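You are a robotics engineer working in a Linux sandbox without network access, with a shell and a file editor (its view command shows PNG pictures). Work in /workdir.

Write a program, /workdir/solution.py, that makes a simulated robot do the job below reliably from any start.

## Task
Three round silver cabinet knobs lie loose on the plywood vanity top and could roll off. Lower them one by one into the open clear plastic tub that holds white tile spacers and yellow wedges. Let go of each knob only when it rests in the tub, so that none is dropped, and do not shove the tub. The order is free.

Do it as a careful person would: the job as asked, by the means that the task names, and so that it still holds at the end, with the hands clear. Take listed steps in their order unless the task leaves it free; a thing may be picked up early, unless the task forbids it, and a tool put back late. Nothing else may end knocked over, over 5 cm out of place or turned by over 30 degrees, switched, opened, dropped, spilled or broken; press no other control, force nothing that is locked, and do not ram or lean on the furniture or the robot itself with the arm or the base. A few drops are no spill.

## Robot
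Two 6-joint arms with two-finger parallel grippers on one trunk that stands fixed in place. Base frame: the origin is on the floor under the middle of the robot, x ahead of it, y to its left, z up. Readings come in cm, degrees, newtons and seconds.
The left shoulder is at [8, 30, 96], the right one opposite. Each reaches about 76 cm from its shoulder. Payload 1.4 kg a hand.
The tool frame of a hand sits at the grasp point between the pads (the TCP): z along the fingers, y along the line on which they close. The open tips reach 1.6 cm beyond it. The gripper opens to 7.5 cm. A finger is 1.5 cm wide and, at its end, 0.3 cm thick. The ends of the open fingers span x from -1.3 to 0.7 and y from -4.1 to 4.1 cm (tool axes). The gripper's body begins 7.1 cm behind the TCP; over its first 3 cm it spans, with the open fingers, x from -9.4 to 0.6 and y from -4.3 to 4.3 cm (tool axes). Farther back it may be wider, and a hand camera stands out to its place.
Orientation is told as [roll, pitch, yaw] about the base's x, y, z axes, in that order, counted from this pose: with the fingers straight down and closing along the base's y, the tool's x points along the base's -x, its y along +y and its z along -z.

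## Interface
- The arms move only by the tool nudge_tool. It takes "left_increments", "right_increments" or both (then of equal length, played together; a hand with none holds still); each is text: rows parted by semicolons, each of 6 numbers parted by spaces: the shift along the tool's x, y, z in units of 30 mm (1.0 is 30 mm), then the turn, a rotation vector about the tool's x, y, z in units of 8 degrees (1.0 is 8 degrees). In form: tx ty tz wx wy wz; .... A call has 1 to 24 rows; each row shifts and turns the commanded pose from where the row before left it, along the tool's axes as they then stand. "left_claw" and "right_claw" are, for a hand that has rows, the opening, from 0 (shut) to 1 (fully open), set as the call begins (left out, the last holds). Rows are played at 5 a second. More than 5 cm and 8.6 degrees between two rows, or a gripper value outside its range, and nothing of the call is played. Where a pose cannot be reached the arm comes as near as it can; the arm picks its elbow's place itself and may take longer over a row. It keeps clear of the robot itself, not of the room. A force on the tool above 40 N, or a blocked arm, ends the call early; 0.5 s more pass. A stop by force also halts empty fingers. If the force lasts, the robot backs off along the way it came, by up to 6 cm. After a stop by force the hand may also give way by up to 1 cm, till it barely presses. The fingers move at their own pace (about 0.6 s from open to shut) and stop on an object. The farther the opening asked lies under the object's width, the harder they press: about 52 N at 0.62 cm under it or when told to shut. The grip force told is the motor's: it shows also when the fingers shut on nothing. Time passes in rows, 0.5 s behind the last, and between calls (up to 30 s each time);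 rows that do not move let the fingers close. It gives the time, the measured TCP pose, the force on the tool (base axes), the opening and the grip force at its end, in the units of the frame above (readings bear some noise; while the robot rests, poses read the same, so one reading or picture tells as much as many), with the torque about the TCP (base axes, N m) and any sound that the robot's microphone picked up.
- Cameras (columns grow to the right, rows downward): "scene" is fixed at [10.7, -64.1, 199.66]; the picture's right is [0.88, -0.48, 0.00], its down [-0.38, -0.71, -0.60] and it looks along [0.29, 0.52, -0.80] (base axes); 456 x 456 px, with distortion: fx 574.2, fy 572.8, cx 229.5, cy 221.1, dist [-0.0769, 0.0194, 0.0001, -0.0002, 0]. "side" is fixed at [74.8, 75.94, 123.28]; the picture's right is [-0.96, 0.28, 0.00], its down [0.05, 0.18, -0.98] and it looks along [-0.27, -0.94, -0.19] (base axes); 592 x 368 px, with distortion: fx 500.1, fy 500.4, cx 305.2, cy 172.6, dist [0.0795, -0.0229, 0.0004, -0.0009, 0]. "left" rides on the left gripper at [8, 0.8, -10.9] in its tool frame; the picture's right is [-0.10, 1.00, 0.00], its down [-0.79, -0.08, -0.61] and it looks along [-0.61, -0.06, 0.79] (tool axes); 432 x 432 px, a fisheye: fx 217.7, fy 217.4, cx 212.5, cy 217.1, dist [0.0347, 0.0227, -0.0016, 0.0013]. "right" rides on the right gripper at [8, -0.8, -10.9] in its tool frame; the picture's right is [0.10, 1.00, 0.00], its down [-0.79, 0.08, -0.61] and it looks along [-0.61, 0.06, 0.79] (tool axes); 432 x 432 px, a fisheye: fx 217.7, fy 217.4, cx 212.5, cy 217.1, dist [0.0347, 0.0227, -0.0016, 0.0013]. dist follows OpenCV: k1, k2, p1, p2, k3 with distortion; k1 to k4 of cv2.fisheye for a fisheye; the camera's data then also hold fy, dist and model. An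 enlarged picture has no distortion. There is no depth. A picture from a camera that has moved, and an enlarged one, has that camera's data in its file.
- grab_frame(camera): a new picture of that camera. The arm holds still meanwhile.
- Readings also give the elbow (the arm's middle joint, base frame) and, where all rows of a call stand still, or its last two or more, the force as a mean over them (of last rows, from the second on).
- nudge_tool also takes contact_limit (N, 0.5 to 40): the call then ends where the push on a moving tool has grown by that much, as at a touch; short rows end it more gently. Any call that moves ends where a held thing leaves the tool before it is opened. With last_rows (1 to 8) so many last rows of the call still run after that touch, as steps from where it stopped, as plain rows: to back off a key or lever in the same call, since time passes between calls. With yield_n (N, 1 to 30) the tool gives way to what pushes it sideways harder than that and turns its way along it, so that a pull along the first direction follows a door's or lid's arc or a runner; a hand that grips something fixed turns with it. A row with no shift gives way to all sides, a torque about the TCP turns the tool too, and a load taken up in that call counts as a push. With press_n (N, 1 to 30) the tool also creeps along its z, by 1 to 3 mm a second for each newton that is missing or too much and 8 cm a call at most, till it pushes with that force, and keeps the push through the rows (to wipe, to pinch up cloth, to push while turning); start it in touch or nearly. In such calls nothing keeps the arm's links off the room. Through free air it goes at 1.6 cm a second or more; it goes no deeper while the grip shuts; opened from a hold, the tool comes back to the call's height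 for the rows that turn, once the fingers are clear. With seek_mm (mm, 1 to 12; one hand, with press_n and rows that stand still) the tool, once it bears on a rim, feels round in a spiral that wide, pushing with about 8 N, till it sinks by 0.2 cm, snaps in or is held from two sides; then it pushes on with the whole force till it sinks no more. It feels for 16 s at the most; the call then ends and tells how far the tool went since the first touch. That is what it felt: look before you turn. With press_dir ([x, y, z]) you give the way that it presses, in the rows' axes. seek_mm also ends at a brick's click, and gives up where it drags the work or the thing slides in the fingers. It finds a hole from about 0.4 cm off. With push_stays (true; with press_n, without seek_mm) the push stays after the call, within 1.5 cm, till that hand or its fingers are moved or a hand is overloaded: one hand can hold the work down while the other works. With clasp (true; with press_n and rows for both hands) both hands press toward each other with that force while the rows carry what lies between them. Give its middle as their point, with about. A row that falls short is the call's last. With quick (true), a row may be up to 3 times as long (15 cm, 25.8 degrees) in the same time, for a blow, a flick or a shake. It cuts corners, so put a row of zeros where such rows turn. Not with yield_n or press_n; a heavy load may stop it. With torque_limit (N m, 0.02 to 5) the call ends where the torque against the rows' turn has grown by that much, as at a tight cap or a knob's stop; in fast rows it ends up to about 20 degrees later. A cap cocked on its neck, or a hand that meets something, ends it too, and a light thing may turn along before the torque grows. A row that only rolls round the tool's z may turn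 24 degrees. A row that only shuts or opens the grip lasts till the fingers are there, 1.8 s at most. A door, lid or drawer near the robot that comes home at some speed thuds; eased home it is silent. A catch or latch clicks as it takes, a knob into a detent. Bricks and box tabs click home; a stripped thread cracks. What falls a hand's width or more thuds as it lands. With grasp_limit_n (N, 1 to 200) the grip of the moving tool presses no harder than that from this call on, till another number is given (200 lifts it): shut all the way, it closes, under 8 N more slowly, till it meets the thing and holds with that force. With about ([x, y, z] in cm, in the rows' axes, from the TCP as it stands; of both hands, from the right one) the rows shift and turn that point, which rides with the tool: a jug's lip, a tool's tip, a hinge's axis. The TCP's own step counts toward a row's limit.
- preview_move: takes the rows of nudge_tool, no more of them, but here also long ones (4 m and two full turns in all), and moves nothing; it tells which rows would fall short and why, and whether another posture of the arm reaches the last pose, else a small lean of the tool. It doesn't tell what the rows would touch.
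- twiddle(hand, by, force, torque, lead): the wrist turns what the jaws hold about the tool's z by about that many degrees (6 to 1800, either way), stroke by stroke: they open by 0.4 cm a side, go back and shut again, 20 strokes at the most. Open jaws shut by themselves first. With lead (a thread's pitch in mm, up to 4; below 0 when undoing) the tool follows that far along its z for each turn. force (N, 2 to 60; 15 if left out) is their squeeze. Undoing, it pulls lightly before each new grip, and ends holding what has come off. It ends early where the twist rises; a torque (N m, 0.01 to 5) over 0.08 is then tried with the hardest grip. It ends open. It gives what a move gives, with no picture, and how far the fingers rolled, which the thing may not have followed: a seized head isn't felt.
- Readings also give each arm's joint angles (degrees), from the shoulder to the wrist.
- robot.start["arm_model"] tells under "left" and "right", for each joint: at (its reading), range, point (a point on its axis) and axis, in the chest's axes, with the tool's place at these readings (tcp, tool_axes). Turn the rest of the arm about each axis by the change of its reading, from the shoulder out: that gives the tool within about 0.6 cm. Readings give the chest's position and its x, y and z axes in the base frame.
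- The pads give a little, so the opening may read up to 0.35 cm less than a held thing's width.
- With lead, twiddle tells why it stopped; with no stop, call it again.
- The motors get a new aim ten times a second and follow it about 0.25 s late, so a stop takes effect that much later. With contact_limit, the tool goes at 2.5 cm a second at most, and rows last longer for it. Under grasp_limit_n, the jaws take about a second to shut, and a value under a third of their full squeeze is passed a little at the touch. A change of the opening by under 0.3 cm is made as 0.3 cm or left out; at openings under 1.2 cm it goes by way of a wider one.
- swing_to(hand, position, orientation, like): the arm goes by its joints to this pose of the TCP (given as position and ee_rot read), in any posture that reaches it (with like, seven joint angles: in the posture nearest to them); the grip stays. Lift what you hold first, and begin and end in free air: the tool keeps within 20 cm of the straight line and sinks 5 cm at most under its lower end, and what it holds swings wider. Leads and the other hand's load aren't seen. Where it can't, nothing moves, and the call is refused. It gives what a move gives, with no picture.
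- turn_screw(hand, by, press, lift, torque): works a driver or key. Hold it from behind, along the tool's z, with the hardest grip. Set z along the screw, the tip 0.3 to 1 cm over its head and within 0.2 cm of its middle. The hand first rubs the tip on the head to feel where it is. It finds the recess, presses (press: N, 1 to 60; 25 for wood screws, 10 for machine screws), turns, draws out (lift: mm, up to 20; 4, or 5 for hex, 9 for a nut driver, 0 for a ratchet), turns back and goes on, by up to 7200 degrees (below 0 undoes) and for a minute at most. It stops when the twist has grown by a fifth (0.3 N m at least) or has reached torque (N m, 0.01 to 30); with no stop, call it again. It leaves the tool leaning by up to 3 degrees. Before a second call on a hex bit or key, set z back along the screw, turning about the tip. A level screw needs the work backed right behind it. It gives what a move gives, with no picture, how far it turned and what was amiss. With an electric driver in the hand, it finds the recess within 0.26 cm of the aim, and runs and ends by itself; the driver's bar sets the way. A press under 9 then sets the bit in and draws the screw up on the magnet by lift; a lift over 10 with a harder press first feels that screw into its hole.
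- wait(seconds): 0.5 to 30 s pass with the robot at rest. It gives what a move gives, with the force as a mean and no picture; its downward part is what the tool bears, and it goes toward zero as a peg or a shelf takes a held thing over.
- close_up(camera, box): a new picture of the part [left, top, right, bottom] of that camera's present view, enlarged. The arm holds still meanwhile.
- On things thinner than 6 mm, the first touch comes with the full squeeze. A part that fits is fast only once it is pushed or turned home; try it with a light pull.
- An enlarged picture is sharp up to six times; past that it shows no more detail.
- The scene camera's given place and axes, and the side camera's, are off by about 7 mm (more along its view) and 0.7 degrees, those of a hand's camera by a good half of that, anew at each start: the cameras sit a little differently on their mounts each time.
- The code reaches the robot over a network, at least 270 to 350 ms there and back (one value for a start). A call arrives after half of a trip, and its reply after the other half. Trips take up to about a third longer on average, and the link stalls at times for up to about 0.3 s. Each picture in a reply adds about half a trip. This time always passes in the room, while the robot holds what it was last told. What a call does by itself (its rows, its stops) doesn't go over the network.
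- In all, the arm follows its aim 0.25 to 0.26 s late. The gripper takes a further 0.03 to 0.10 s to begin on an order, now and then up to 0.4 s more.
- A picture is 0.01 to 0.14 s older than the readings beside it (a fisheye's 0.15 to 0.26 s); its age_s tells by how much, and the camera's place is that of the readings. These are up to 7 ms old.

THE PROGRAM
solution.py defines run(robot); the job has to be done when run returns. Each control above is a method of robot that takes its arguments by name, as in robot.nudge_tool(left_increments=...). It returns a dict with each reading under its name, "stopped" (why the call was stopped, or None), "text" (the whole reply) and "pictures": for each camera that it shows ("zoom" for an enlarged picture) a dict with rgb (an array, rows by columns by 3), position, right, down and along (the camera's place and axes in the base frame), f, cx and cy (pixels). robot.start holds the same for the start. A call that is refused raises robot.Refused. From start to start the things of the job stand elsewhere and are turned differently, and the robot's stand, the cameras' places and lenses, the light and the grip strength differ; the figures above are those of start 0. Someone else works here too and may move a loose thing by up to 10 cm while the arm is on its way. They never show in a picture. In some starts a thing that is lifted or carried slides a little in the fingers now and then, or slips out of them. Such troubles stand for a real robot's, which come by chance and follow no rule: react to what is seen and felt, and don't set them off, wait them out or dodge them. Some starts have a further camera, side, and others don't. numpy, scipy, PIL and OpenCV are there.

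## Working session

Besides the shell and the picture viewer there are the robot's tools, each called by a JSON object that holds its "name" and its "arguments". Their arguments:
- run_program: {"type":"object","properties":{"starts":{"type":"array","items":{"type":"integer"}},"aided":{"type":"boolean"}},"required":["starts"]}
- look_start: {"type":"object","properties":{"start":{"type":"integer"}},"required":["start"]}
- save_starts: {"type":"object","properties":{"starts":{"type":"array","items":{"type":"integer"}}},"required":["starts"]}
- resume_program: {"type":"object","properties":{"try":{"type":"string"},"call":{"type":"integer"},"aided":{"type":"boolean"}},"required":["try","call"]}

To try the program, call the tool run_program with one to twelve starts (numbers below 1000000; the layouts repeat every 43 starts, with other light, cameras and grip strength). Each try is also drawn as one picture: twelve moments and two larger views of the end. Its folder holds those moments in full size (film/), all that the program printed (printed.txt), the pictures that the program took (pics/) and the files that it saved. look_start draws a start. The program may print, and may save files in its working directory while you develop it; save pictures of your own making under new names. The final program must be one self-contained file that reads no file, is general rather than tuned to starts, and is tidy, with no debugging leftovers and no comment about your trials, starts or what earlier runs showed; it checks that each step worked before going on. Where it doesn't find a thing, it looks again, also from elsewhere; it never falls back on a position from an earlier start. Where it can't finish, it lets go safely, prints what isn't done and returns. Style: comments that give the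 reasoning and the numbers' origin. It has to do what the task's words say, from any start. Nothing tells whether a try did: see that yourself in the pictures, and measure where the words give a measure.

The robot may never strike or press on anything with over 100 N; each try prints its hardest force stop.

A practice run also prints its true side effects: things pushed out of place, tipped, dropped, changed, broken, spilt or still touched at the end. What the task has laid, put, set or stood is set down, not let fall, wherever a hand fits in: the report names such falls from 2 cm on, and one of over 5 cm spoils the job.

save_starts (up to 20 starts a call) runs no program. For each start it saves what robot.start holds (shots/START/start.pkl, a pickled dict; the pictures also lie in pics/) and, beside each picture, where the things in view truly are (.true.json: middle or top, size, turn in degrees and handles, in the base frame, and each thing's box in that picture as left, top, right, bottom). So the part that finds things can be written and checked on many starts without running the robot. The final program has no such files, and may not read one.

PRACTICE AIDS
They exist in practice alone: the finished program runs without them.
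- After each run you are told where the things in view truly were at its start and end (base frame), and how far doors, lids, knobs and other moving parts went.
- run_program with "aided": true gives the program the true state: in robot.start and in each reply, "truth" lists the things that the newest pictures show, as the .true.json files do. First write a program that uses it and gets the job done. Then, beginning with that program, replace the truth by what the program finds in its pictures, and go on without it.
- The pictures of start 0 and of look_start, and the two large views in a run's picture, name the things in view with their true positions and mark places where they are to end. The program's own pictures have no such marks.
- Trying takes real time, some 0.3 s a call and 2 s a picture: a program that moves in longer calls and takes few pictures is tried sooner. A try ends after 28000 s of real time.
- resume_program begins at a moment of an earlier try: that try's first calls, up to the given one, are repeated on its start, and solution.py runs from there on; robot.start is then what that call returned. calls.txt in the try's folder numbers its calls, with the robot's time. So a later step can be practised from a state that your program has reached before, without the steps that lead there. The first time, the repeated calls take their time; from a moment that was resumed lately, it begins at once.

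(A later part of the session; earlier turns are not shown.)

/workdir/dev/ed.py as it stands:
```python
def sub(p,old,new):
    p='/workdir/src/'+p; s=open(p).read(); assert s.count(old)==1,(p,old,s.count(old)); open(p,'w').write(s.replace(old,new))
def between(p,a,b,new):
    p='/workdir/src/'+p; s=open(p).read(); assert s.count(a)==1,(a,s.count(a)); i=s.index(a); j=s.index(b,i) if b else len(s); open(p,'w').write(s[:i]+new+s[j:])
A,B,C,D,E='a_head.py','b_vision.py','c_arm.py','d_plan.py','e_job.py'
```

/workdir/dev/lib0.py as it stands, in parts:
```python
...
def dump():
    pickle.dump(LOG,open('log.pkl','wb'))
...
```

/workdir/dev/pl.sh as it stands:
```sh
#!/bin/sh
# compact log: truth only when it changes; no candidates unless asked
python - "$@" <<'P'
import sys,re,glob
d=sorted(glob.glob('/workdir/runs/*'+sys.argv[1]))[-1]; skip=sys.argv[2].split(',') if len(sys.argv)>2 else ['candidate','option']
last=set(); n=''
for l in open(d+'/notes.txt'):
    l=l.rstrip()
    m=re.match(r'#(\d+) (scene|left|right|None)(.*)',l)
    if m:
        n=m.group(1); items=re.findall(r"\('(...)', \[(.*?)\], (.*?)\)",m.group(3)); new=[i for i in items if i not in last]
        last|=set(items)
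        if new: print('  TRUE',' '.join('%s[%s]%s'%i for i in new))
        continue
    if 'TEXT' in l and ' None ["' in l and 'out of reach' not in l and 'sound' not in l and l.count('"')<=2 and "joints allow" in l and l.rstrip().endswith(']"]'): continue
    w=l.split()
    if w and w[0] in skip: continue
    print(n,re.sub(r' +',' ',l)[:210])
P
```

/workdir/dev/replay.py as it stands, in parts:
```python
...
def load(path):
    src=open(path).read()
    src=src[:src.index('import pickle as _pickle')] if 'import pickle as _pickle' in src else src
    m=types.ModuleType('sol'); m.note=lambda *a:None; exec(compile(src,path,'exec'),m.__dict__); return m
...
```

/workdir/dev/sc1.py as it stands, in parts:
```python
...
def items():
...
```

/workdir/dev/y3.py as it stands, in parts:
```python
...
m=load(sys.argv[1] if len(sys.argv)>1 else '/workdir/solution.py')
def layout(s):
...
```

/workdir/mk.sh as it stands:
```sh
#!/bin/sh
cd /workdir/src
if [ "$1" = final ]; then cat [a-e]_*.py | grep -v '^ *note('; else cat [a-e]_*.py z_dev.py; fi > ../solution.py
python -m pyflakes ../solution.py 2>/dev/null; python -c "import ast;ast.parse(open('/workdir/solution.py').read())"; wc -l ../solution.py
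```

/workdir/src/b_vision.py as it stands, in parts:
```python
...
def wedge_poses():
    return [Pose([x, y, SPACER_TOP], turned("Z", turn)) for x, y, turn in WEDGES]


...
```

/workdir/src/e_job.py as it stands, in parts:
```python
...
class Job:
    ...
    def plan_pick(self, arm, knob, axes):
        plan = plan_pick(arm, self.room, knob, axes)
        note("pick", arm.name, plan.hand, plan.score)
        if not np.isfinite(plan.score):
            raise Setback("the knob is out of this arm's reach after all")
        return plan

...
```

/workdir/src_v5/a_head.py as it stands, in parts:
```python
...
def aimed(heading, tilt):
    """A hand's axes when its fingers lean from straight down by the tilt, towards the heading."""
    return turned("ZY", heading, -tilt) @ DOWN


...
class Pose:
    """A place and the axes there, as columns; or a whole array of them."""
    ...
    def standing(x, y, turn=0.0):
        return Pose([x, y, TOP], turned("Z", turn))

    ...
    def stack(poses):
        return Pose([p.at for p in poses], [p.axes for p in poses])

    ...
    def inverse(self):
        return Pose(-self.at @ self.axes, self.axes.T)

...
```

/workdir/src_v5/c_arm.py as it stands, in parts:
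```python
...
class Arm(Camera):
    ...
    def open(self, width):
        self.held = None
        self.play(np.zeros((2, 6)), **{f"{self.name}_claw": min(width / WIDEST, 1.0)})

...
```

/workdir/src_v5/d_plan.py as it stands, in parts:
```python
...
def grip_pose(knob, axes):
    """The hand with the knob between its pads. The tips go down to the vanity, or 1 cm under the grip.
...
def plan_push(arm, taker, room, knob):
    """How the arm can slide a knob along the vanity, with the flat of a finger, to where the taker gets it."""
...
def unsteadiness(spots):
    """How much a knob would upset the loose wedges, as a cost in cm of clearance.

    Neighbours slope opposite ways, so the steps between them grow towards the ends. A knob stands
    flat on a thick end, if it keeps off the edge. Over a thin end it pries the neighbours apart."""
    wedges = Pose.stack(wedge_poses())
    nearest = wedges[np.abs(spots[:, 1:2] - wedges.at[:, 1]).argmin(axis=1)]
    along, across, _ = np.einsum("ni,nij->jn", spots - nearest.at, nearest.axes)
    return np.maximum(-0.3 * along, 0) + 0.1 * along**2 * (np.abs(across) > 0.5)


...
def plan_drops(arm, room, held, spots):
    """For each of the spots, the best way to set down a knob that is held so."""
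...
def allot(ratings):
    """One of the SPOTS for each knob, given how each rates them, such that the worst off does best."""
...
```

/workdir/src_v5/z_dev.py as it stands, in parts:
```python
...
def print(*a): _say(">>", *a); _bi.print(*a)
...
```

```bash
cd /workdir/dev; ./pl.sh 038_start97 candidate,learnt,box,ways,task,sight,rim,pick | cut -c1-170 | head -210
```

```text
  TRUE cab[38.9, 11.8, 90.8]0 cle[56.5, 0.7, 93.5]-90.0 cab[42.5, -9.8, 90.8]0 cab[45.6, 6.8, 90.8]0
1  mount left True [0.52 0.13 0.06]
5  mount right True [-0.16 -0.19 0.01]
11  tub scene <[56.09 -0.06 89.6 ] yaw-90 ax[ 0. -0.]> 0.69
14  via right <[ 23.09 -47.57 95.98] h-61 t4.7>
14  via right <[ 31.29 -12.96 97.98] h-11 t45.3>
14  via right <[42.48 6.91 95.6 ] h-11 t45.3>
19  tub sight <[57.04 1.02 89.77] yaw-90 ax[-1.2 -2.4]> 0.66 <[56.09 -0.06 89.6 ] yaw-90 ax[ 0. -0.]> <[42.49 6.95 95.92] h-10 t45.3> 3.50
20  via right <[45.43 6.33 95.6 ] h-11 t45.3>
22  tub sight <[56.58 -0.74 89.4 ] yaw-91 ax[ 0.1 -0.6]> 0.70 <[56.09 -0.06 89.6 ] yaw-90 ax[ 0. -0.]> <[45.36 6.31 95.98] h-11 t45.7> 0.33
32  shut 3.07
32  shut 3.02
  TRUE cab[45.4, 6.5, 91.4]0
36  held [-0.18 -0.01 -0.19] 0.09 0.33 3.02
36  drop [-0.75 3.2 2.98] <[59.34 0.66 92.8 ] h1 t46.0> <[ 59.27 0.61 100.63] h4 t52.4> 1.51
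36  via right <[ 45.02 5.78 102.37] h-5 t48.9>
36  via right <[ 51.29 -0. 100.63] h4 t52.4>
  TRUE cab[50.9, 0.8, 101.9]10
39  held [-0.14 -0.01 -0.23] 0.48 0.26 3.02
40  tub sight <[56.53 -0.51 89.71] yaw-92 ax[-0.3 0.5]> 0.72 <[56.09 -0.06 89.6 ] yaw-91 ax[ 0. -0.]> <[ 50.94 -0.04 101.11] h4 t52.3> 1.50
40  drop [-0.75 3.2 2.98] <[59.41 0.62 92.8 ] h1 t46.0> <[ 59.33 0.56 100.62] h4 t52.4> 1.44
40  via right <[ 59.33 0.56 100.62] h4 t52.4>
  TRUE cab[59.6, 1.1, 102.0]11
43  tub sight <[55.77 0.05 89.72] yaw-91 ax[-0. 0.2]> 0.81 <[56.09 -0.06 89.6 ] yaw-92 ax[ 0. -0.]> <[ 59.23 0.58 101.02] h4 t52.6> 0.88
43  drop [-0.75 3.2 2.98] <[59.4 0.65 92.8 ] h1 t46.0> <[ 59.33 0.6 100.62] h4 t52.4> 1.46
  TRUE cab[59.6, 1.1, 98.8]7
46  tub sight <[56.14 0.06 89.51] yaw-91 ax[-0.2 -0. ]> 0.70 <[56.09 -0.06 89.6 ] yaw-91 ax[ 0. -0.]> <[59.45 0.5 97.74] h3 t49.9> 0.00
  TRUE cab[59.6, 1.1, 96.9]6
49  tub sight <[56.06 0.08 89.55] yaw-91 ax[0.5 0.4]> 0.69 <[56.09 -0.06 89.6 ] yaw-91 ax[ 0. -0.]> <[59.33 0.52 95.86] h3 t48.2> 0.00
50  held [-0.18 -0.01 -0.17] 0.25 0.42 3.02
50  lower [59.32 0.35 95.94] [ 0.13 0.12 -0.32] 3.06 0.00
50  lower [59.32 0.48 95.19] [ 0.12 -0.01 -0.58] 2.33 0.01
50  lower [59.32 0.37 94.16] [ 0.11 0.09 -0.32] 1.32 0.00
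50  lower [59.29 0.38 93.65] [ 0.13 0.06 -0.25] 0.81 -0.01
50  lower [59.22 0.35 93.22] [ 0.19 0.09 -0.09] 0.40 -0.07
50  lower [59.25 0.34 93.01] [ 0.16 0.09 -0.08] 0.19 -0.02
50  lower [59.31 0.42 92.83] [ 0.09 0.01 -0.1 ] 0.01 0.04
50  lower [59.23 0.36 92.85] [ 0.15 0.06 -0.32] 0.03 -0.02
50  lower [59.22 0.44 92.76] [ 0.15 -0.02 -0.43] -0.06 -0.01
50  lower [59.25 0.45 92.76] [ 0.11 -0.04 -0.63] -0.06 0.02
50  lower [59.41 0.49 92.67] [-0.05 -0.09 -0.74] -0.15 0.19
50 >> Setback: test fault with a knob in hand.
50  via right <[ 51.81 3.01 103.86] h4 t51.3>
50  via right <[ 45.09 5.84 103.81] h-4 t49.9>
50  via right <[45.46 6.3 94.81] h-12 t44.7>
50  lower [45.49 6.39 95.13] [ 0.23 -0.07 -0.36] 5.25 0.00
50  lower [45.49 6.38 94.23] [ 0.21 -0.08 -0.46] 4.37 0.01
50  lower [45.49 6.38 93.26] [ 0.18 -0.11 -0.49] 3.42 0.03
50  lower [45.41 6.3 92.17] [ 0.23 -0.08 -0.39] 2.35 -0.01
50  lower [45.39 6.22 91.42] [ 0.2 -0.05 -0.43] 1.63 0.01
50  lower [45.38 6.23 90.71] [ 0.18 -0.1 -0.26] 0.93 0.01
50  lower [45.45 6.27 90.74] [ 0.09 -0.17 -0.6 ] 0.96 0.08
50  lower [45.34 6.2 90.26] [ 0.18 -0.12 -0.44] 0.49 0.00
50  lower [45.36 6.15 90.03] [ 0.14 -0.09 -0.42] 0.27 0.05
50  lower [45.28 6.1 89.91] [ 0.21 -0.06 -0.5 ] 0.16 -0.01
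50  lower [45.29 6.1 89.86] [ 0.19 -0.08 -0.65] 0.11 0.00
50  lower [45.32 6.13 89.76] [ 0.14 -0.13 -0.75] 0.00 0.04
50  lower [45.41 6.23 89.76] [ 0.03 -0.25 -0.95] 0.01 0.12
50  via right <[ 33.46 -12.91 101.1 ] h-12 t45.1>
50  via right <[ 23.21 -47.8 96.1 ] h-60 t5.0>
50  via right <[ 18.01 -50.8 96.1 ] h-60 t5.0>
  TRUE cab[45.8, 7.0, 90.9]0
87  tub scene <[56.12 -0. 89.6 ] yaw-90 ax[ 0. -0.]> 0.61
87  stayed 29.19 0.00
90  via left <[28.23 35.93 96.1 ] h15 t5.0>
90  via left <[ 42.34 -10.89 98.6 ] h-75 t50.5>
96  via left <[ 42.34 -10.89 95.6 ] h-75 t50.5>
110  shut 3.07
110  shut 3.02
  TRUE cab[42.7, -9.8, 92.1]1
115  held [-0.31 -0.03 0.03] 0.42 0.39 3.02
115  drop [0. 3.2 2.93] <[59.04 -0.09 92.74] h-1 t44.5> <[ 58.97 -0.04 100.61] h-5 t51.0> 1.74
115  via left <[ 42.35 -10.61 100.1 ] h-73 t54.4>
115 #116 TEXT 170.2 stopped in row 4 (left hand): the held thing left the tool; the commanded pose is now the measured one ['stopped in row 4 (left hand): the held thing 
115 >> Setback: a knob slipped out of the fingers.
115  via left <[40.24 0.66 97.49] h-74 t52.1>
115  via left <[18.01 50.76 96.1 ] h60 t5.0>
  TRUE cab[45.9, -8.5, 90.7]109
122  tub scene <[56.13 0. 89.6 ] yaw-90 ax[ 0. -0.]> 0.61
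122  stayed 29.12 0.00
125  via right <[ 23.06 -47.89 96.15] h-62 t5.1>
125  via right <[29.75 -9.71 96.15] h52 t46.8>
125  via right <[38.71 11.26 95.6 ] h52 t46.8>
139  shut 2.85
139  shut 2.82
  TRUE cab[38.7, 11.8, 92.0]1
144  held [-0.2 -0. -0.18] 0.06 0.41 2.82
144  drop [-1.5 2.4 3.07] <[58.54 1.4 92.9 ] h11 t44.5> <[ 58.46 1.35 100.63] h13 t51.4> 1.91
144  via right <[ 43.03 7.42 102.63] h51 t41.3>
144  via right <[ 50.68 -0.51 100.63] h13 t51.4>
  TRUE cab[50.6, 0.4, 101.0]11
149  held [-0.2 -0.02 -0.17] 0.10 0.37 2.82
150  tub sight <[56.41 -0.53 89.47] yaw-91 ax[ 0.8 -0.4]> 0.69 <[56.09 -0.06 89.6 ] yaw-91 ax[ 0. -0.]> <[ 50.66 -0.65 100.03] h13 t50.5> 1.50
150  drop [-1.5 2.4 3.07] <[58.52 1.43 92.91] h11 t44.5> <[ 58.44 1.37 100.64] h13 t51.4> 1.87
150  via right <[ 58.44 1.37 100.64] h13 t51.4>
  TRUE cab[59.0, 1.9, 102.1]11
153  tub sight <[55.78 0.08 89.72] yaw-90 ax[-0.2 -0.6]> 0.74 <[56.09 -0.06 89.6 ] yaw-91 ax[ 0. -0.]> <[ 58.55 1.29 101.05] h13 t51.8> 0.84
153  drop [-1.5 2.4 3.07] <[58.48 1.46 92.87] h11 t43.0> <[ 58.4 1.41 100.6 ] h14 t49.9> 1.79
  TRUE cab[58.6, 1.8, 98.7]7
156  tub sight <[56.19 0.14 89.46] yaw-90 ax[-0.1 -0.3]> 0.67 <[56.09 -0.06 89.6 ] yaw-90 ax[ 0. -0.]> <[58.35 1.37 97.48] h12 t46.8> 0.00
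  TRUE cab[58.8, 2.1, 96.7]5
158  tub sight <[56.12 -0.03 89.58] yaw-90 ax[-0. 0.1]> 0.66 <[56.09 -0.06 89.6 ] yaw-90 ax[ 0. -0.]> <[58.47 1.4 95.62] h11 t45.2> 0.00
159  held [-0.2 -0.01 -0.17] 0.21 0.36 2.82
159  lower [58.45 1.36 95.64] [-0.01 0.49 -0.01] 2.72 0.00
159  lower [58.42 1.46 94.96] [ 0.01 0.38 -0.23] 2.05 -0.00
159  lower [58.47 1.41 94.27] [-0.05 0.43 -0.22] 1.38 0.05
159  lower [58.4 1.37 93.52] [0. 0.46 0.06] 0.65 -0.01
159  lower [58.44 1.38 93.55] [-0.04 0.45 -0.18] 0.68 0.04
159  lower [58.44 1.46 93.28] [-0.05 0.36 -0.14] 0.41 0.04
159  lower [58.44 1.5 93.25] [-0.06 0.32 -0.3 ] 0.36 0.04
159  lower [58.44 1.42 93.09] [-0.06 0.39 -0.34] 0.22 0.02
159  lower [58.44 1.47 92.81] [-0.07 0.34 -0.26] -0.06 0.04
159  lower [58.44 1.47 92.83] [-0.08 0.32 -0.48] -0.04 0.04
159  lower [58.7 1.58 92.73] [-0.35 0.21 -0.58] -0.16 0.32
  TRUE cab[59.0, 2.3, 93.6]7
173  stowed <[58.75 1.59 92.59] yaw-41 ax[-3.3 -0.6]> <[58.5 1.58 92.54] yaw0 ax[ 0. -5.7]> 0.59
174  look 0
174  via right <[ 39.72 -9.87 115.46] h13 t50.4>
174  via right <[ 18.01 -50.8 96.1 ] h-60 t5.0>
180  tub scene <[56.19 -0.01 89.6 ] yaw-90 ax[ 0. -0.]> 0.39
180  stayed 28.00 0.00
182  via left <[ 45.67 -9.21 101.78] h-59 t43.6>
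186  via left <[45.67 -9.21 95.78] h-59 t43.6>
197  shut 2.90
197  shut 2.86
  TRUE cab[45.9, -8.4, 92.1]109
202  held [-0.6 0.04 -0.74] 0.90 0.47 2.86
202  drop [-0.75 -1.6 3.07] <[54.37 0.99 92.93] h-1 t31.0> <[ 54.27 1.05 100.66] h-7 t38.1> 1.27
202  via left <[ 45.26 -8.93 103.36] h-57 t51.1>
202 #203 TEXT 318.7 stopped in row 7 (left hand): the held thing left the tool; the commanded pose is now the measured one ['heard: thud', 'stopped in row 7 (left hand): 
202 >> Setback: a knob slipped out of the fingers.
202  via left <[18.01 50.76 96.1 ] h60 t5.0>
  TRUE cab[59.1, 2.3, 93.6]7 cle[56.8, 0.7, 93.5]-88.0 cab[48.3, -3.9, 90.8]0
208  tub scene <[56.29 0. 89.6 ] yaw-90 ax[ 0. -0.]> 0.40
208  stayed 28.81 0.00
210  via right <[ 30.47 -21.4 100.6 ] h18 t54.4>
210  via right <[ 32.27 -13.1 103.6 ] h18 t54.4>
210  via right <[45.72 -4.44 98.6 ] h18 t54.4>
215  tub sight <[56.74 -0.41 89.38] yaw-90 ax[0.5 0.5]> 0.65 <[56.09 -0.06 89.6 ] yaw-90 ax[ 0. -0.]> <[45.39 -4.59 98.81] h17 t54.3> 1.50
216  via right <[45.75 -4.45 95.6 ] h18 t54.4>
220  tub sight <[56.5 -0.15 89.41] yaw-89 ax[0.9 0.1]> 0.68 <[56.09 -0.06 89.6 ] yaw-90 ax[ 0. -0.]> <[45.91 -4.38 95.63] h18 t54.1> 0.33
  TRUE cab[59.2, 2.4, 93.6]7 cle[56.9, 0.8, 93.5]-88.0
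231  shut 3.07
231  shut 3.04
  TRUE cab[45.8, -4.3, 92.4]2
235  held [-0.06 -0.01 -0.33] 0.18 0.33 3.04
235  drop [2.25 0.8 3.21] <[57.12 -2.36 92.96] h-19 t47.5> <[ 57.04 -2.42 100.55] h-14 t52.2> 0.78
235  via right <[ 45.14 -3.32 100.55] h-14 t52.2>
235  via right <[ 49.27 -0.51 100.55] h-14 t52.2>
  TRUE cab[49.5, 0.4, 102.1]7
238  held [-0.04 -0.01 -0.36] 0.21 0.26 3.04
239  tub sight <[56.16 0.02 89.4 ] yaw-89 ax[ 0.7 -1.5]> 0.62 <[56.09 -0.06 89.6 ] yaw-89 ax[ 0. -0.]> <[ 49.26 -0.46 101.04] h-14 t52.3> 1.44
239  drop [2.25 0.8 3.21] <[57.15 -2.36 92.96] h-19 t47.5> <[ 57.06 -2.42 100.55] h-14 t52.2> 0.79
239  via right <[ 57.06 -2.42 100.55] h-14 t52.2>
  TRUE cab[57.6, -1.7, 101.9]8
241  tub sight <[56.08 0.01 89.74] yaw-89 ax[-0.2 -0.6]> 0.62 <[56.09 -0.06 89.6 ] yaw-89 ax[ 0. -0.]> <[ 57.2 -2.41 101.03] h-14 t52.5> 0.83
241  drop [2.25 0.8 3.21] <[57.15 -2.36 92.96] h-19 t47.5> <[ 57.06 -2.42 100.55] h-14 t52.2> 0.79
  TRUE cab[57.4, -1.7, 100.2]6
244  tub sight <[56.06 -0.05 89.57] yaw-89 ax[-0.1 -0. ]> 0.63 <[56.09 -0.06 89.6 ] yaw-89 ax[ 0. -0.]> <[57.04 -2.39 99.13] h-15 t51.0> 0.00
  TRUE cab[57.5, -1.6, 97.3]3
246  tub sight <[56.12 0.04 89.52] yaw-89 ax[ 0.3 -0.2]> 0.62 <[56.09 -0.06 89.6 ] yaw-89 ax[ 0. -0.]> <[57.12 -2.35 96.22] h-17 t49.0> 0.00
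247  held [-0.05 -0.01 -0.35] 0.33 0.31 3.04
247  lower [57.06 -2.43 96.32] [-0.05 -0.01 -0.61] 3.31 0.00
247  lower [57.19 -2.37 95.81] [-0.18 -0.08 -1.1 ] 2.81 0.05
247  lower [57.1 -2.43 94.14] [-0.12 -0.03 -0.37] 1.19 0.00
247  lower [57.11 -2.45 94.03] [-0.14 -0.02 -0.66] 1.09 0.02
247  lower [57.09 -2.41 93.61] [-0.13 -0.07 -0.6 ] 0.66 0.00
247  lower [57.14 -2.43 93.56] [-0.19 -0.06 -0.77] 0.61 0.05
247  lower [57.01 -2.36 93.17] [-0.07 -0.13 -0.59] 0.23 -0.07
247  lower [57.06 -2.34 93.2 ] [-0.13 -0.16 -0.82] 0.26 -0.02
247  lower [57.15 -2.34 93.12] [-0.23 -0.16 -0.94] 0.17 0.07
247  lower [57.15 -2.31 93.17] [-0.24 -0.2 -1.19] 0.22 0.05
247  lower [57.31 -2.35 93.13] [-0.41 -0.17 -1.35] 0.18 0.21
  TRUE cab[59.2, 2.6, 93.6]7 cab[59.3, -3.7, 92.6]110
261  stowed <[57.09 -2.29 93. ] yaw-35 ax[0.1 0.4]> <[57.03 -3.77 93.6 ] h0 t70.2> 0.23
262  look 0
262  via right <[ 40.28 -4.72 109.75] h-15 t52.5>
262  via right <[ 18.01 -50.8 96.1 ] h-60 t5.0>
267  tub scene <[56.37 0.04 89.6 ] yaw-89 ax[ 0. -0.]> 0.42
267  stayed 30.94 0.00
268  via left <[45.76 5.93 95.6 ] h-18 t49.9>
271  tub sight <[57.15 -0.74 88.61] yaw-90 ax[ 1.6 -1.7]> 0.62 <[56.09 -0.06 89.6 ] yaw-89 ax[ 0. -0.]> <[45.57 6.18 95.37] h-18 t49.3> 1.50
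287  shut 3.07
287  shut 3.02
  TRUE cab[45.6, 7.0, 92.1]2
291  held [-0.18 -0.01 -0.1 ] 0.75 0.38 3.02
291  drop [-0.75 -1.6 3.07] <[54.33 0.72 93.09] h-1 t34.0> <[ 54.22 0.79 100.82] h-6 t41.0> 1.02
291  via left <[ 45.63 9.47 100.82] h-6 t41.0>
291  via left <[ 46.27 1.68 100.82] h-6 t41.0>
  TRUE cab[46.6, 2.3, 102.0]6
295  held [-0.2 -0.03 -0.08] 0.43 0.37 3.02
296  tub sight <[56.7 -0.19 89.21] yaw-92 ax[-0.3 0.7]> 0.62 <[56.09 -0.06 89.6 ] yaw-90 ax[ 0. -0.]> <[ 46.23 1.7 101.04] h-7 t40.8> 1.50
296  drop [-0.75 -1.6 3.07] <[54.31 0.76 93.12] h-1 t32.5> <[ 54.19 0.84 100.85] h-7 t39.5> 1.00
296  via left <[ 54.19 0.84 100.85] h-7 t39.5>
  TRUE cab[54.9, 1.3, 101.5]6
298  tub sight <[55.84 0.25 89.98] yaw-91 ax[-0.3 0.5]> 0.56 <[56.09 -0.06 89.6 ] yaw-92 ax[ 0. -0.]> <[ 54.01 0.85 101.05] h-6 t39.8> 0.86
298  drop [-0.75 -1.6 3.07] <[54.29 0.74 93.12] h-1 t32.5> <[ 54.18 0.82 100.85] h-7 t39.5> 1.12
  TRUE cab[54.9, 1.7, 99.4]7
301  tub sight <[56.14 -0.14 89.61] yaw-91 ax[0.1 0.3]> 0.58 <[56.09 -0.06 89.6 ] yaw-91 ax[ 0. -0.]> <[54.29 0.86 98.53] h-5 t37.2> 0.00
  TRUE cab[54.9, 1.7, 97.0]8
303  tub sight <[56.1 -0.13 89.62] yaw-91 ax[0.3 0. ]> 0.59 <[56.09 -0.06 89.6 ] yaw-91 ax[ 0. -0.]> <[54.15 0.87 96.21] h-3 t35.0> 0.00
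304  held [-0.19 -0.03 -0.08] 0.13 0.36 3.02
304  lower [54.11 0.94 96.18] [ 0.21 -0. -0.38] 3.11 0.00
304  lower [54.19 0.94 95.25] [ 0.12 0.02 -0.45] 2.17 0.05
304  lower [54.19 0.94 94.65] [ 0.1 0.03 -0.58] 1.56 0.02
304  lower [54.12 0.96 94.01] [ 0.14 0.02 -0.45] 0.90 -0.01
304  lower [54.08 0.96 93.62] [ 0.17 0.02 -0.36] 0.50 -0.03
304  lower [54.09 1.01 93.46] [ 0.15 -0.01 -0.4 ] 0.34 -0.01
304  lower [54.01 0.95 93.19] [ 0.22 0.05 -0.33] 0.06 -0.07
304  lower [54.03 0.96 93.18] [ 0.19 0.05 -0.52] 0.05 -0.03
```

```bash
cd /workdir/dev; cat > wt.py <<'P'
from replay import *
for run in sys.argv[1:]:
  for d in sorted(glob.glob('/workdir/runs/'+run+'_*')):
    try: L=[e for e in pickle.load(open(d+'/log.pkl','rb')) if e[0]!='note']
    except Exception: continue
    seq=[]
    for i,e in enumerate(L):
        ts=[t for t in e[2].get('truth') or [] if t['name']=='levelling wedge']
        if len(ts)>=3: seq.append((i,max(t.get('tilt',0) for t in ts),len(ts)))
    tub=[t for t in L[0][2].get('truth',[]) if 'tub' in t['name']]
    if seq: print(d[14:],tub and tub[0]['yaw'],'max',max(s[1] for s in seq),'last',[s[1:] for s in seq[-4:]])
P
OMP_NUM_THREADS=1 python wt.py 026 027 028 032 034 035 036 037 038
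```

```text
026_start14 -5.0 max 2 last [(1, 4), (1, 4), (1, 4), (1, 4)]
026_start19 -90.0 max 12 last [(12, 4), (12, 4), (12, 4), (12, 4)]
026_start5 163.0 max 28 last [(28, 4), (28, 4), (28, 4), (28, 4)]
026_start9 -2.0 max 2 last [(0, 4), (0, 4), (0, 4), (0, 4)]
027_start1 -90.0 max 4 last [(0, 4), (0, 4), (0, 4), (0, 4)]
027_start10 -104.0 max 9 last [(0, 4), (0, 4), (0, 4), (0, 4)]
027_start2 14.0 max 14 last [(14, 4), (14, 4), (14, 4), (14, 4)]
027_start3 57.0 max 48 last [(20, 4), (20, 4), (20, 4), (20, 4)]
027_start4 -60.0 max 0 last [(0, 3), (0, 4), (0, 3), (0, 3)]
027_start8 47.0 max 13 last [(13, 4), (13, 4), (13, 4), (13, 4)]
028_start11 -90.0 max 13 last [(4, 5), (4, 5), (4, 5), (4, 5)]
028_start12 112.0 max 9 last [(1, 4), (1, 4), (1, 4), (1, 4)]
028_start13 -58.0 max 1 last [(0, 4), (0, 4), (0, 4), (0, 3)]
028_start15 -88.0 max 12 last [(0, 5), (0, 5), (0, 5), (0, 4)]
028_start17 130.0 max 7 last [(0, 4), (0, 4), (0, 4), (0, 4)]
028_start18 111.0 max 1 last [(0, 5), (0, 5), (0, 5), (0, 5)]
032_start43 -94.0 max 4 last [(0, 5), (0, 5), (0, 4), (0, 5)]
032_start48 163.0 max 36 last [(0, 3), (0, 3), (0, 3), (0, 3)]
032_start52 -2.0 max 26 last [(26, 4), (26, 4), (26, 4), (26, 4)]
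032_start55 112.0 max 8 last [(0, 5), (0, 5), (0, 4), (0, 5)]
032_start57 -5.0 max 0 last [(0, 4), (0, 4), (0, 4), (0, 4)]
032_start62 -90.0 max 0 last [(0, 5), (0, 5), (0, 5), (0, 5)]
034_start105 -90.0 max 1 last [(0, 5), (0, 5), (0, 5), (0, 4)]
034_start48 163.0 max 1 last [(0, 3), (0, 3), (0, 3), (0, 3)]
034_start55 112.0 max 1 last [(0, 4), (0, 4), (0, 4), (0, 4)]
034_start57 -5.0 max 5 last [(0, 5), (0, 5), (0, 5), (0, 5)]
034_start86 -94.0 max 8 last [(3, 4), (3, 4), (3, 4), (3, 4)]
034_start95 -2.0 max 2 last [(1, 5), (0, 4), (0, 4), (1, 5)]
035_start48 163.0 max 1 last [(0, 4), (0, 4), (0, 4), (0, 4)]
036_start44 -90.0 max 30 last [(30, 5), (30, 5), (30, 5), (30, 5)]
036_start45 14.0 max 3 last [(0, 4), (0, 4), (0, 4), (0, 3)]
036_start46 57.0 max 0 last [(0, 4), (0, 4), (0, 4), (0, 4)]
036_start47 -60.0 max 7 last [(0, 4), (0, 4), (0, 4), (0, 4)]
036_start49 -77.0 max 3 last [(3, 5), (3, 5), (3, 5), (3, 5)]
036_start50 -175.0 max 21 last [(21, 5), (21, 5), (21, 5), (21, 5)]
036_start51 47.0 max 2 last [(0, 4), (0, 4), (0, 4), (0, 4)]
036_start53 -104.0 max 4 last [(0, 4), (0, 3), (0, 3), (0, 3)]
037_start54 -90.0 max 4 last [(0, 4), (0, 4), (0, 4), (0, 3)]
037_start56 -58.0 max 8 last [(0, 4), (0, 4), (0, 4), (0, 4)]
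037_start58 -88.0 max 25 last [(18, 4), (18, 4), (18, 4), (18, 4)]
037_start59 -15.0 max 1 last [(0, 4), (0, 4), (0, 4), (0, 4)]
037_start60 130.0 max 0 last [(0, 4), (0, 4), (0, 4), (0, 4)]
037_start61 111.0 max 0 last [(0, 4), (0, 4), (0, 4), (0, 3)]
037_start87 -90.0 max 32 last [(30, 4), (30, 4), (30, 4), (30, 4)]
037_start91 163.0 max 1 last [(0, 5), (0, 4), (0, 4), (0, 4)]
038_start97 -90.0 max 8 last [(0, 4), (0, 4), (0, 4), (0, 4)]
```

```bash
cd /workdir; ./mk.sh; cd dev; cat y3.py | head -60; cat replay.py; ls ../shots | head -50
```

```text
1717 ../solution.py
"""feasibility of knobs moved by 5..9.5 cm, over the known layouts"""
from replay import *
import json
m=load(sys.argv[1] if len(sys.argv)>1 else '/workdir/solution.py')
def layout(s):
    st=pickle.load(open('/workdir/shots/%d/start.pkl'%s,'rb')); T=[]
    for f in glob.glob('/workdir/shots/%d/**/*scene*.true.json'%s,recursive=True):
        j=json.load(open(f)); T+=j if isinstance(j,list) else j['things']
    g=lambda n:[t for t in T if t['name']==n]
    class R: start=st
    job=m.Job(R); t=g('clear plastic tub')[0]; b=pickle.load(open('/workdir/dev/boxes.pkl','rb'))[s]
    job.room.tub=m.Pose.standing(*t['centre'][:2],t['yaw']); job.room.box=m.Pose.standing(*b['centre'][:2],b['yaw'])
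    for a in job.arms: a.offset=np.array([-0.3,0,0.5]); a.doubt=1.5
    return job,[np.array(k['centre'][:2]) for k in g('cabinet knob')]
def one(s):
    job,ks=layout(s); room=job.room; out=[]; rng=np.random.default_rng(s)
    model=m.Pose.standing(0,0); held=m.grip_pose(model,m.aimed(0,m.PICK_TILT)).inverse()@model
    drops={a:m.plan_drops(a,room,held,m.SPOTS).score.max() for a in job.arms}
    for k in ks:
        for _ in range(40):
            a=rng.uniform(0,6.283); p=k+rng.uniform(5,9.5)*np.array([np.cos(a),np.sin(a)]); knob=m.Pose.standing(*p)
            if room.off_tub(knob.at)<3.5 or room.off_box(knob.at)<3 or p[0]<room.box.at[0]-6: continue
            room.loose=[knob]; sc=[min(m.plan_pick(a,room,knob).score,drops[a]) for a in job.arms]; how='pick'
            if max(sc)<0:
                ps=[min(m.plan_push(a,b,room,knob).score,drops[b]) for a,b in (job.arms,job.arms[::-1])]
                if max(ps)>max(sc): sc=ps; how='push'
            out.append((s,*p,max(sc),how=='push',room.off_tub(knob.at),room.off_box(knob.at)))
    return out
if __name__=='__main__':
    from multiprocessing import Pool
    with Pool(2) as p: A=np.array(sum(p.map(one,sorted(pickle.load(open('boxes.pkl','rb'))),1),[]))
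    bad=~np.isfinite(A[:,3]); print(len(A),'infeasible',bad.mean(),'neg',(A[:,3]<0).mean(),'push',A[:,4].mean()); print(A[bad][:,[0,1,2,5,6]]); pickle.dump(A,open('/tmp/feas.pkl','wb'))
"""replay(run, upto, sol=None): run a solution against the logged replies; returns (module, job, frames) when call upto+1 is asked or hook fires"""
import pickle, glob, types, sys, os, numpy as np
np.set_printoptions(precision=2, suppress=True, linewidth=200)
class Stop(BaseException): pass
def load(path):
    src=open(path).read()
    src=src[:src.index('import pickle as _pickle')] if 'import pickle as _pickle' in src else src
    m=types.ModuleType('sol'); m.note=lambda *a:None; exec(compile(src,path,'exec'),m.__dict__); return m
def rundir(run): return sorted(glob.glob('/workdir/runs/*'+run))[-1]
def calls(run): return [e for e in pickle.load(open(rundir(run)+'/log.pkl','rb')) if e[0]!='note']
class Mock:
    class Refused(Exception): pass
    def __init__(s,L,upto): s.L,s.n,s.upto,s.start=L,0,upto,L[0][2]
    def __getattr__(s,name):
        def call(**kw):
            if s.n>=s.upto or s.n+1>=len(s.L): raise Stop
            s.n+=1; assert s.L[s.n][0]==name,(s.n,name,s.L[s.n][0]); return s.L[s.n][2]
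        return call
def replay(run,upto,sol=None,patch=None):
    m=load(sol or rundir(run)+'/solution.py'); r=Mock(calls(run),upto); job=m.Job(r)
    job.withdraw_=job.withdraw
    if patch: patch(m,job,r)
    try: job.run()
    except Stop: pass
    return m,job,r
0
1
10
11
12
13
14
15
16
17
18
19
2
3
4
5
6
7
8
9
```

```bash
cd /workdir/dev; cat > u1.py <<'P'
"""spots that allot picks on the known layouts for several unsteadiness costs (pure clearance shown)"""
import sys; sys.argv=sys.argv[:1]
from y3 import *
S=m.SPOTS
ws=m.Pose.stack(m.wedge_poses()); nr=ws[np.abs(S[:,1:2]-ws.at[:,1]).argmin(axis=1)]
along,across,_=np.einsum("ni,nij->jn",S-nr.at,nr.axes)
old=m.unsteadiness(S).copy()
def one(s):
    job,ks=layout(s); room=job.room; room.loose=[m.Pose.standing(*k) for k in ks]
    m.unsteadiness=lambda spots:np.zeros(len(spots))
    model=m.Pose.standing(0,0); held=m.grip_pose(model,m.aimed(0,m.PICK_TILT)).inverse()@model
    drops={a:m.plan_drops(a,room,held,S).score for a in job.arms}
    out=[]
    for knob in room.loose:
        ways=[(m.plan_pick(a,room,knob).score,0,drops[a]) for a in job.arms]
        if max(min(w[0]-0.4,(w[2]-old).max())+0.1*(w[0]-2.5) for w in ways)<0.6:
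            for a,b in (job.arms,job.arms[::-1]): ways.append((m.plan_push(a,b,room,knob).score,0.2,drops[b]))
        out.append(ways)
    return out
if __name__=='__main__':
    from multiprocessing import Pool
    keys=sorted(pickle.load(open('boxes.pkl','rb')))
    with Pool(2) as p: R=dict(zip(keys,p.map(one,keys,1)))
    pickle.dump((R,along,across),open('/tmp/u1.pkl','wb'))
P
cat > u2.py <<'P'
import sys; sys.argv=sys.argv[:1]
from y3 import *
R,along,across=pickle.load(open('/tmp/u1.pkl','rb')); S=m.SPOTS
edge=np.abs(across)>0.5
costs={'old':np.maximum(-0.3*along,0)+0.1*along**2*edge,
 'q.25':0.25*along**2*((along<0)|edge),
 'q.35':0.35*along**2*((along<0)|edge),
 'q.5':0.5*np.maximum(np.abs(along)-0.5,0)**2*((along<0)|edge)}
tot={k:[] for k in costs}
for s,knobs in R.items():
    line='%2d'%s
    for name,c in costs.items():
        rat=[np.array([np.minimum(sc-0.4,d-c)+0.1*(sc-2.5)-pen for sc,pen,d in ways]) for ways in knobs]
        sp=m.allot([r.max(axis=0) for r in rat])
        cl=[ways[r[:,k].argmax()][2][k] for ways,r,k in zip(knobs,rat,sp)]
        mind=min(np.linalg.norm((S[a]-S[b])[:2]) for a,b in ((sp[0],sp[1]),(sp[0],sp[2]),(sp[1],sp[2])))
        bad=[abs(along[k]) if (along[k]<0 or edge[k]) else 0 for k in sp]
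        tot[name].append((min(cl),max(bad),mind))
        line+=' | %s cl %5.2f bad %.1f d %.1f'%(name,min(cl),max(bad),mind)
    print(line)
for k,v in tot.items(): v=np.array(v); print(k,'mean',v.mean(0),'bad>1.5:',(v[:,1]>1.5).sum(),'cl<0.5',(v[:,0]<0.5).sum())
P
export OMP_NUM_THREADS=1; time python u1.py; python u2.py
```

```text
 0 | old cl -0.02 bad 2.6 d 3.9 | q.25 cl -0.01 bad 1.9 d 3.9 | q.35 cl -0.01 bad 1.1 d 3.8 | q.5 cl -0.01 bad 1.1 d 3.8
 1 | old cl  0.46 bad 2.6 d 3.9 | q.25 cl  0.50 bad 0.7 d 3.8 | q.35 cl  0.50 bad 0.7 d 3.8 | q.5 cl  0.57 bad 1.1 d 3.8
 2 | old cl  0.61 bad 0.4 d 3.8 | q.25 cl  0.61 bad 0.4 d 3.8 | q.35 cl  0.61 bad 0.4 d 3.8 | q.5 cl  0.61 bad 0.4 d 3.8
 3 | old cl  1.33 bad 1.1 d 3.8 | q.25 cl  1.33 bad 1.1 d 3.8 | q.35 cl  1.33 bad 1.1 d 3.8 | q.5 cl  1.33 bad 1.1 d 3.8
 4 | old cl  1.49 bad 1.1 d 3.8 | q.25 cl  1.49 bad 0.7 d 3.8 | q.35 cl  1.49 bad 0.7 d 3.8 | q.5 cl  1.49 bad 1.1 d 3.8
 5 | old cl  1.10 bad 0.0 d 3.8 | q.25 cl  1.10 bad 0.0 d 3.8 | q.35 cl  1.10 bad 0.0 d 3.8 | q.5 cl  1.10 bad 0.0 d 3.8
 6 | old cl -0.50 bad 1.1 d 3.8 | q.25 cl  0.19 bad 1.1 d 3.3 | q.35 cl  0.19 bad 1.1 d 3.3 | q.5 cl  0.19 bad 1.1 d 3.3
 7 | old cl  0.50 bad 0.0 d 3.8 | q.25 cl  0.50 bad 0.0 d 3.8 | q.35 cl  0.50 bad 0.0 d 3.8 | q.5 cl  0.50 bad 0.0 d 3.8
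 8 | old cl  1.32 bad 0.8 d 3.8 | q.25 cl  1.32 bad 0.8 d 3.8 | q.35 cl  1.32 bad 0.8 d 3.8 | q.5 cl  1.32 bad 0.8 d 3.8
 9 | old cl -0.11 bad 1.1 d 3.8 | q.25 cl -0.11 bad 1.1 d 3.8 | q.35 cl -0.11 bad 1.1 d 3.8 | q.5 cl -0.11 bad 1.1 d 3.8
10 | old cl  1.20 bad 1.9 d 3.8 | q.25 cl  0.99 bad 0.7 d 3.8 | q.35 cl  0.99 bad 0.7 d 3.8 | q.5 cl  0.99 bad 0.7 d 3.8
11 | old cl  1.33 bad 0.7 d 3.8 | q.25 cl  1.33 bad 0.7 d 3.8 | q.35 cl  1.33 bad 0.7 d 3.8 | q.5 cl  1.33 bad 0.7 d 3.8
12 | old cl  1.17 bad 1.1 d 3.8 | q.25 cl  1.04 bad 0.4 d 3.8 | q.35 cl  1.04 bad 0.4 d 3.8 | q.5 cl  1.08 bad 1.1 d 3.8
13 | old cl -0.11 bad 2.5 d 3.8 | q.25 cl -0.69 bad 0.4 d 3.8 | q.35 cl -0.69 bad 0.4 d 3.8 | q.5 cl -0.69 bad 0.4 d 3.8
14 | old cl  1.07 bad 1.1 d 3.8 | q.25 cl  1.02 bad 0.4 d 3.8 | q.35 cl  1.02 bad 0.4 d 3.8 | q.5 cl  1.02 bad 0.4 d 3.8
15 | old cl  0.80 bad 1.9 d 3.5 | q.25 cl  0.86 bad 0.7 d 3.8 | q.35 cl  0.86 bad 0.7 d 3.8 | q.5 cl  0.86 bad 0.7 d 3.8
16 | old cl -0.26 bad 2.5 d 4.1 | q.25 cl -0.17 bad 1.1 d 3.8 | q.35 cl -0.17 bad 1.1 d 3.8 | q.5 cl -0.17 bad 1.1 d 3.8
17 | old cl  0.84 bad 0.4 d 3.8 | q.25 cl  0.84 bad 0.4 d 3.8 | q.35 cl  0.84 bad 0.4 d 3.8 | q.5 cl  0.84 bad 0.4 d 3.8
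18 | old cl  1.58 bad 1.9 d 4.0 | q.25 cl  1.30 bad 1.1 d 3.9 | q.35 cl  1.20 bad 0.0 d 3.8 | q.5 cl  1.30 bad 1.1 d 3.9
19 | old cl -0.01 bad 1.1 d 3.5 | q.25 cl -0.17 bad 1.1 d 3.8 | q.35 cl -0.01 bad 1.1 d 3.5 | q.5 cl -0.17 bad 1.1 d 3.8
old mean [0.69 1.3  3.83] bad>1.5: 7 cl<0.5 7
q.25 mean [0.66 0.74 3.82] bad>1.5: 1 cl<0.5 6
q.35 mean [0.67 0.65 3.79] bad>1.5: 0 cl<0.5 6
q.5 mean [0.67 0.78 3.81] bad>1.5: 0 cl<0.5 6
real	0m19.803s
user	0m32.990s
sys	0m4.577s
```

```bash
cd /workdir/dev; python - <<'P'
from ed import *
sub(D,"""    return np.maximum(-0.3 * along, 0) + 0.1 * along**2 * (np.abs(across) > 0.5)
""","""    return 0.35 * along**2 * ((along < 0) | (np.abs(across) > 0.5))
""")
P
cd ..; ./mk.sh; rm -rf src_v6; cp -r src src_v6
```

```text
1717 ../solution.py
```

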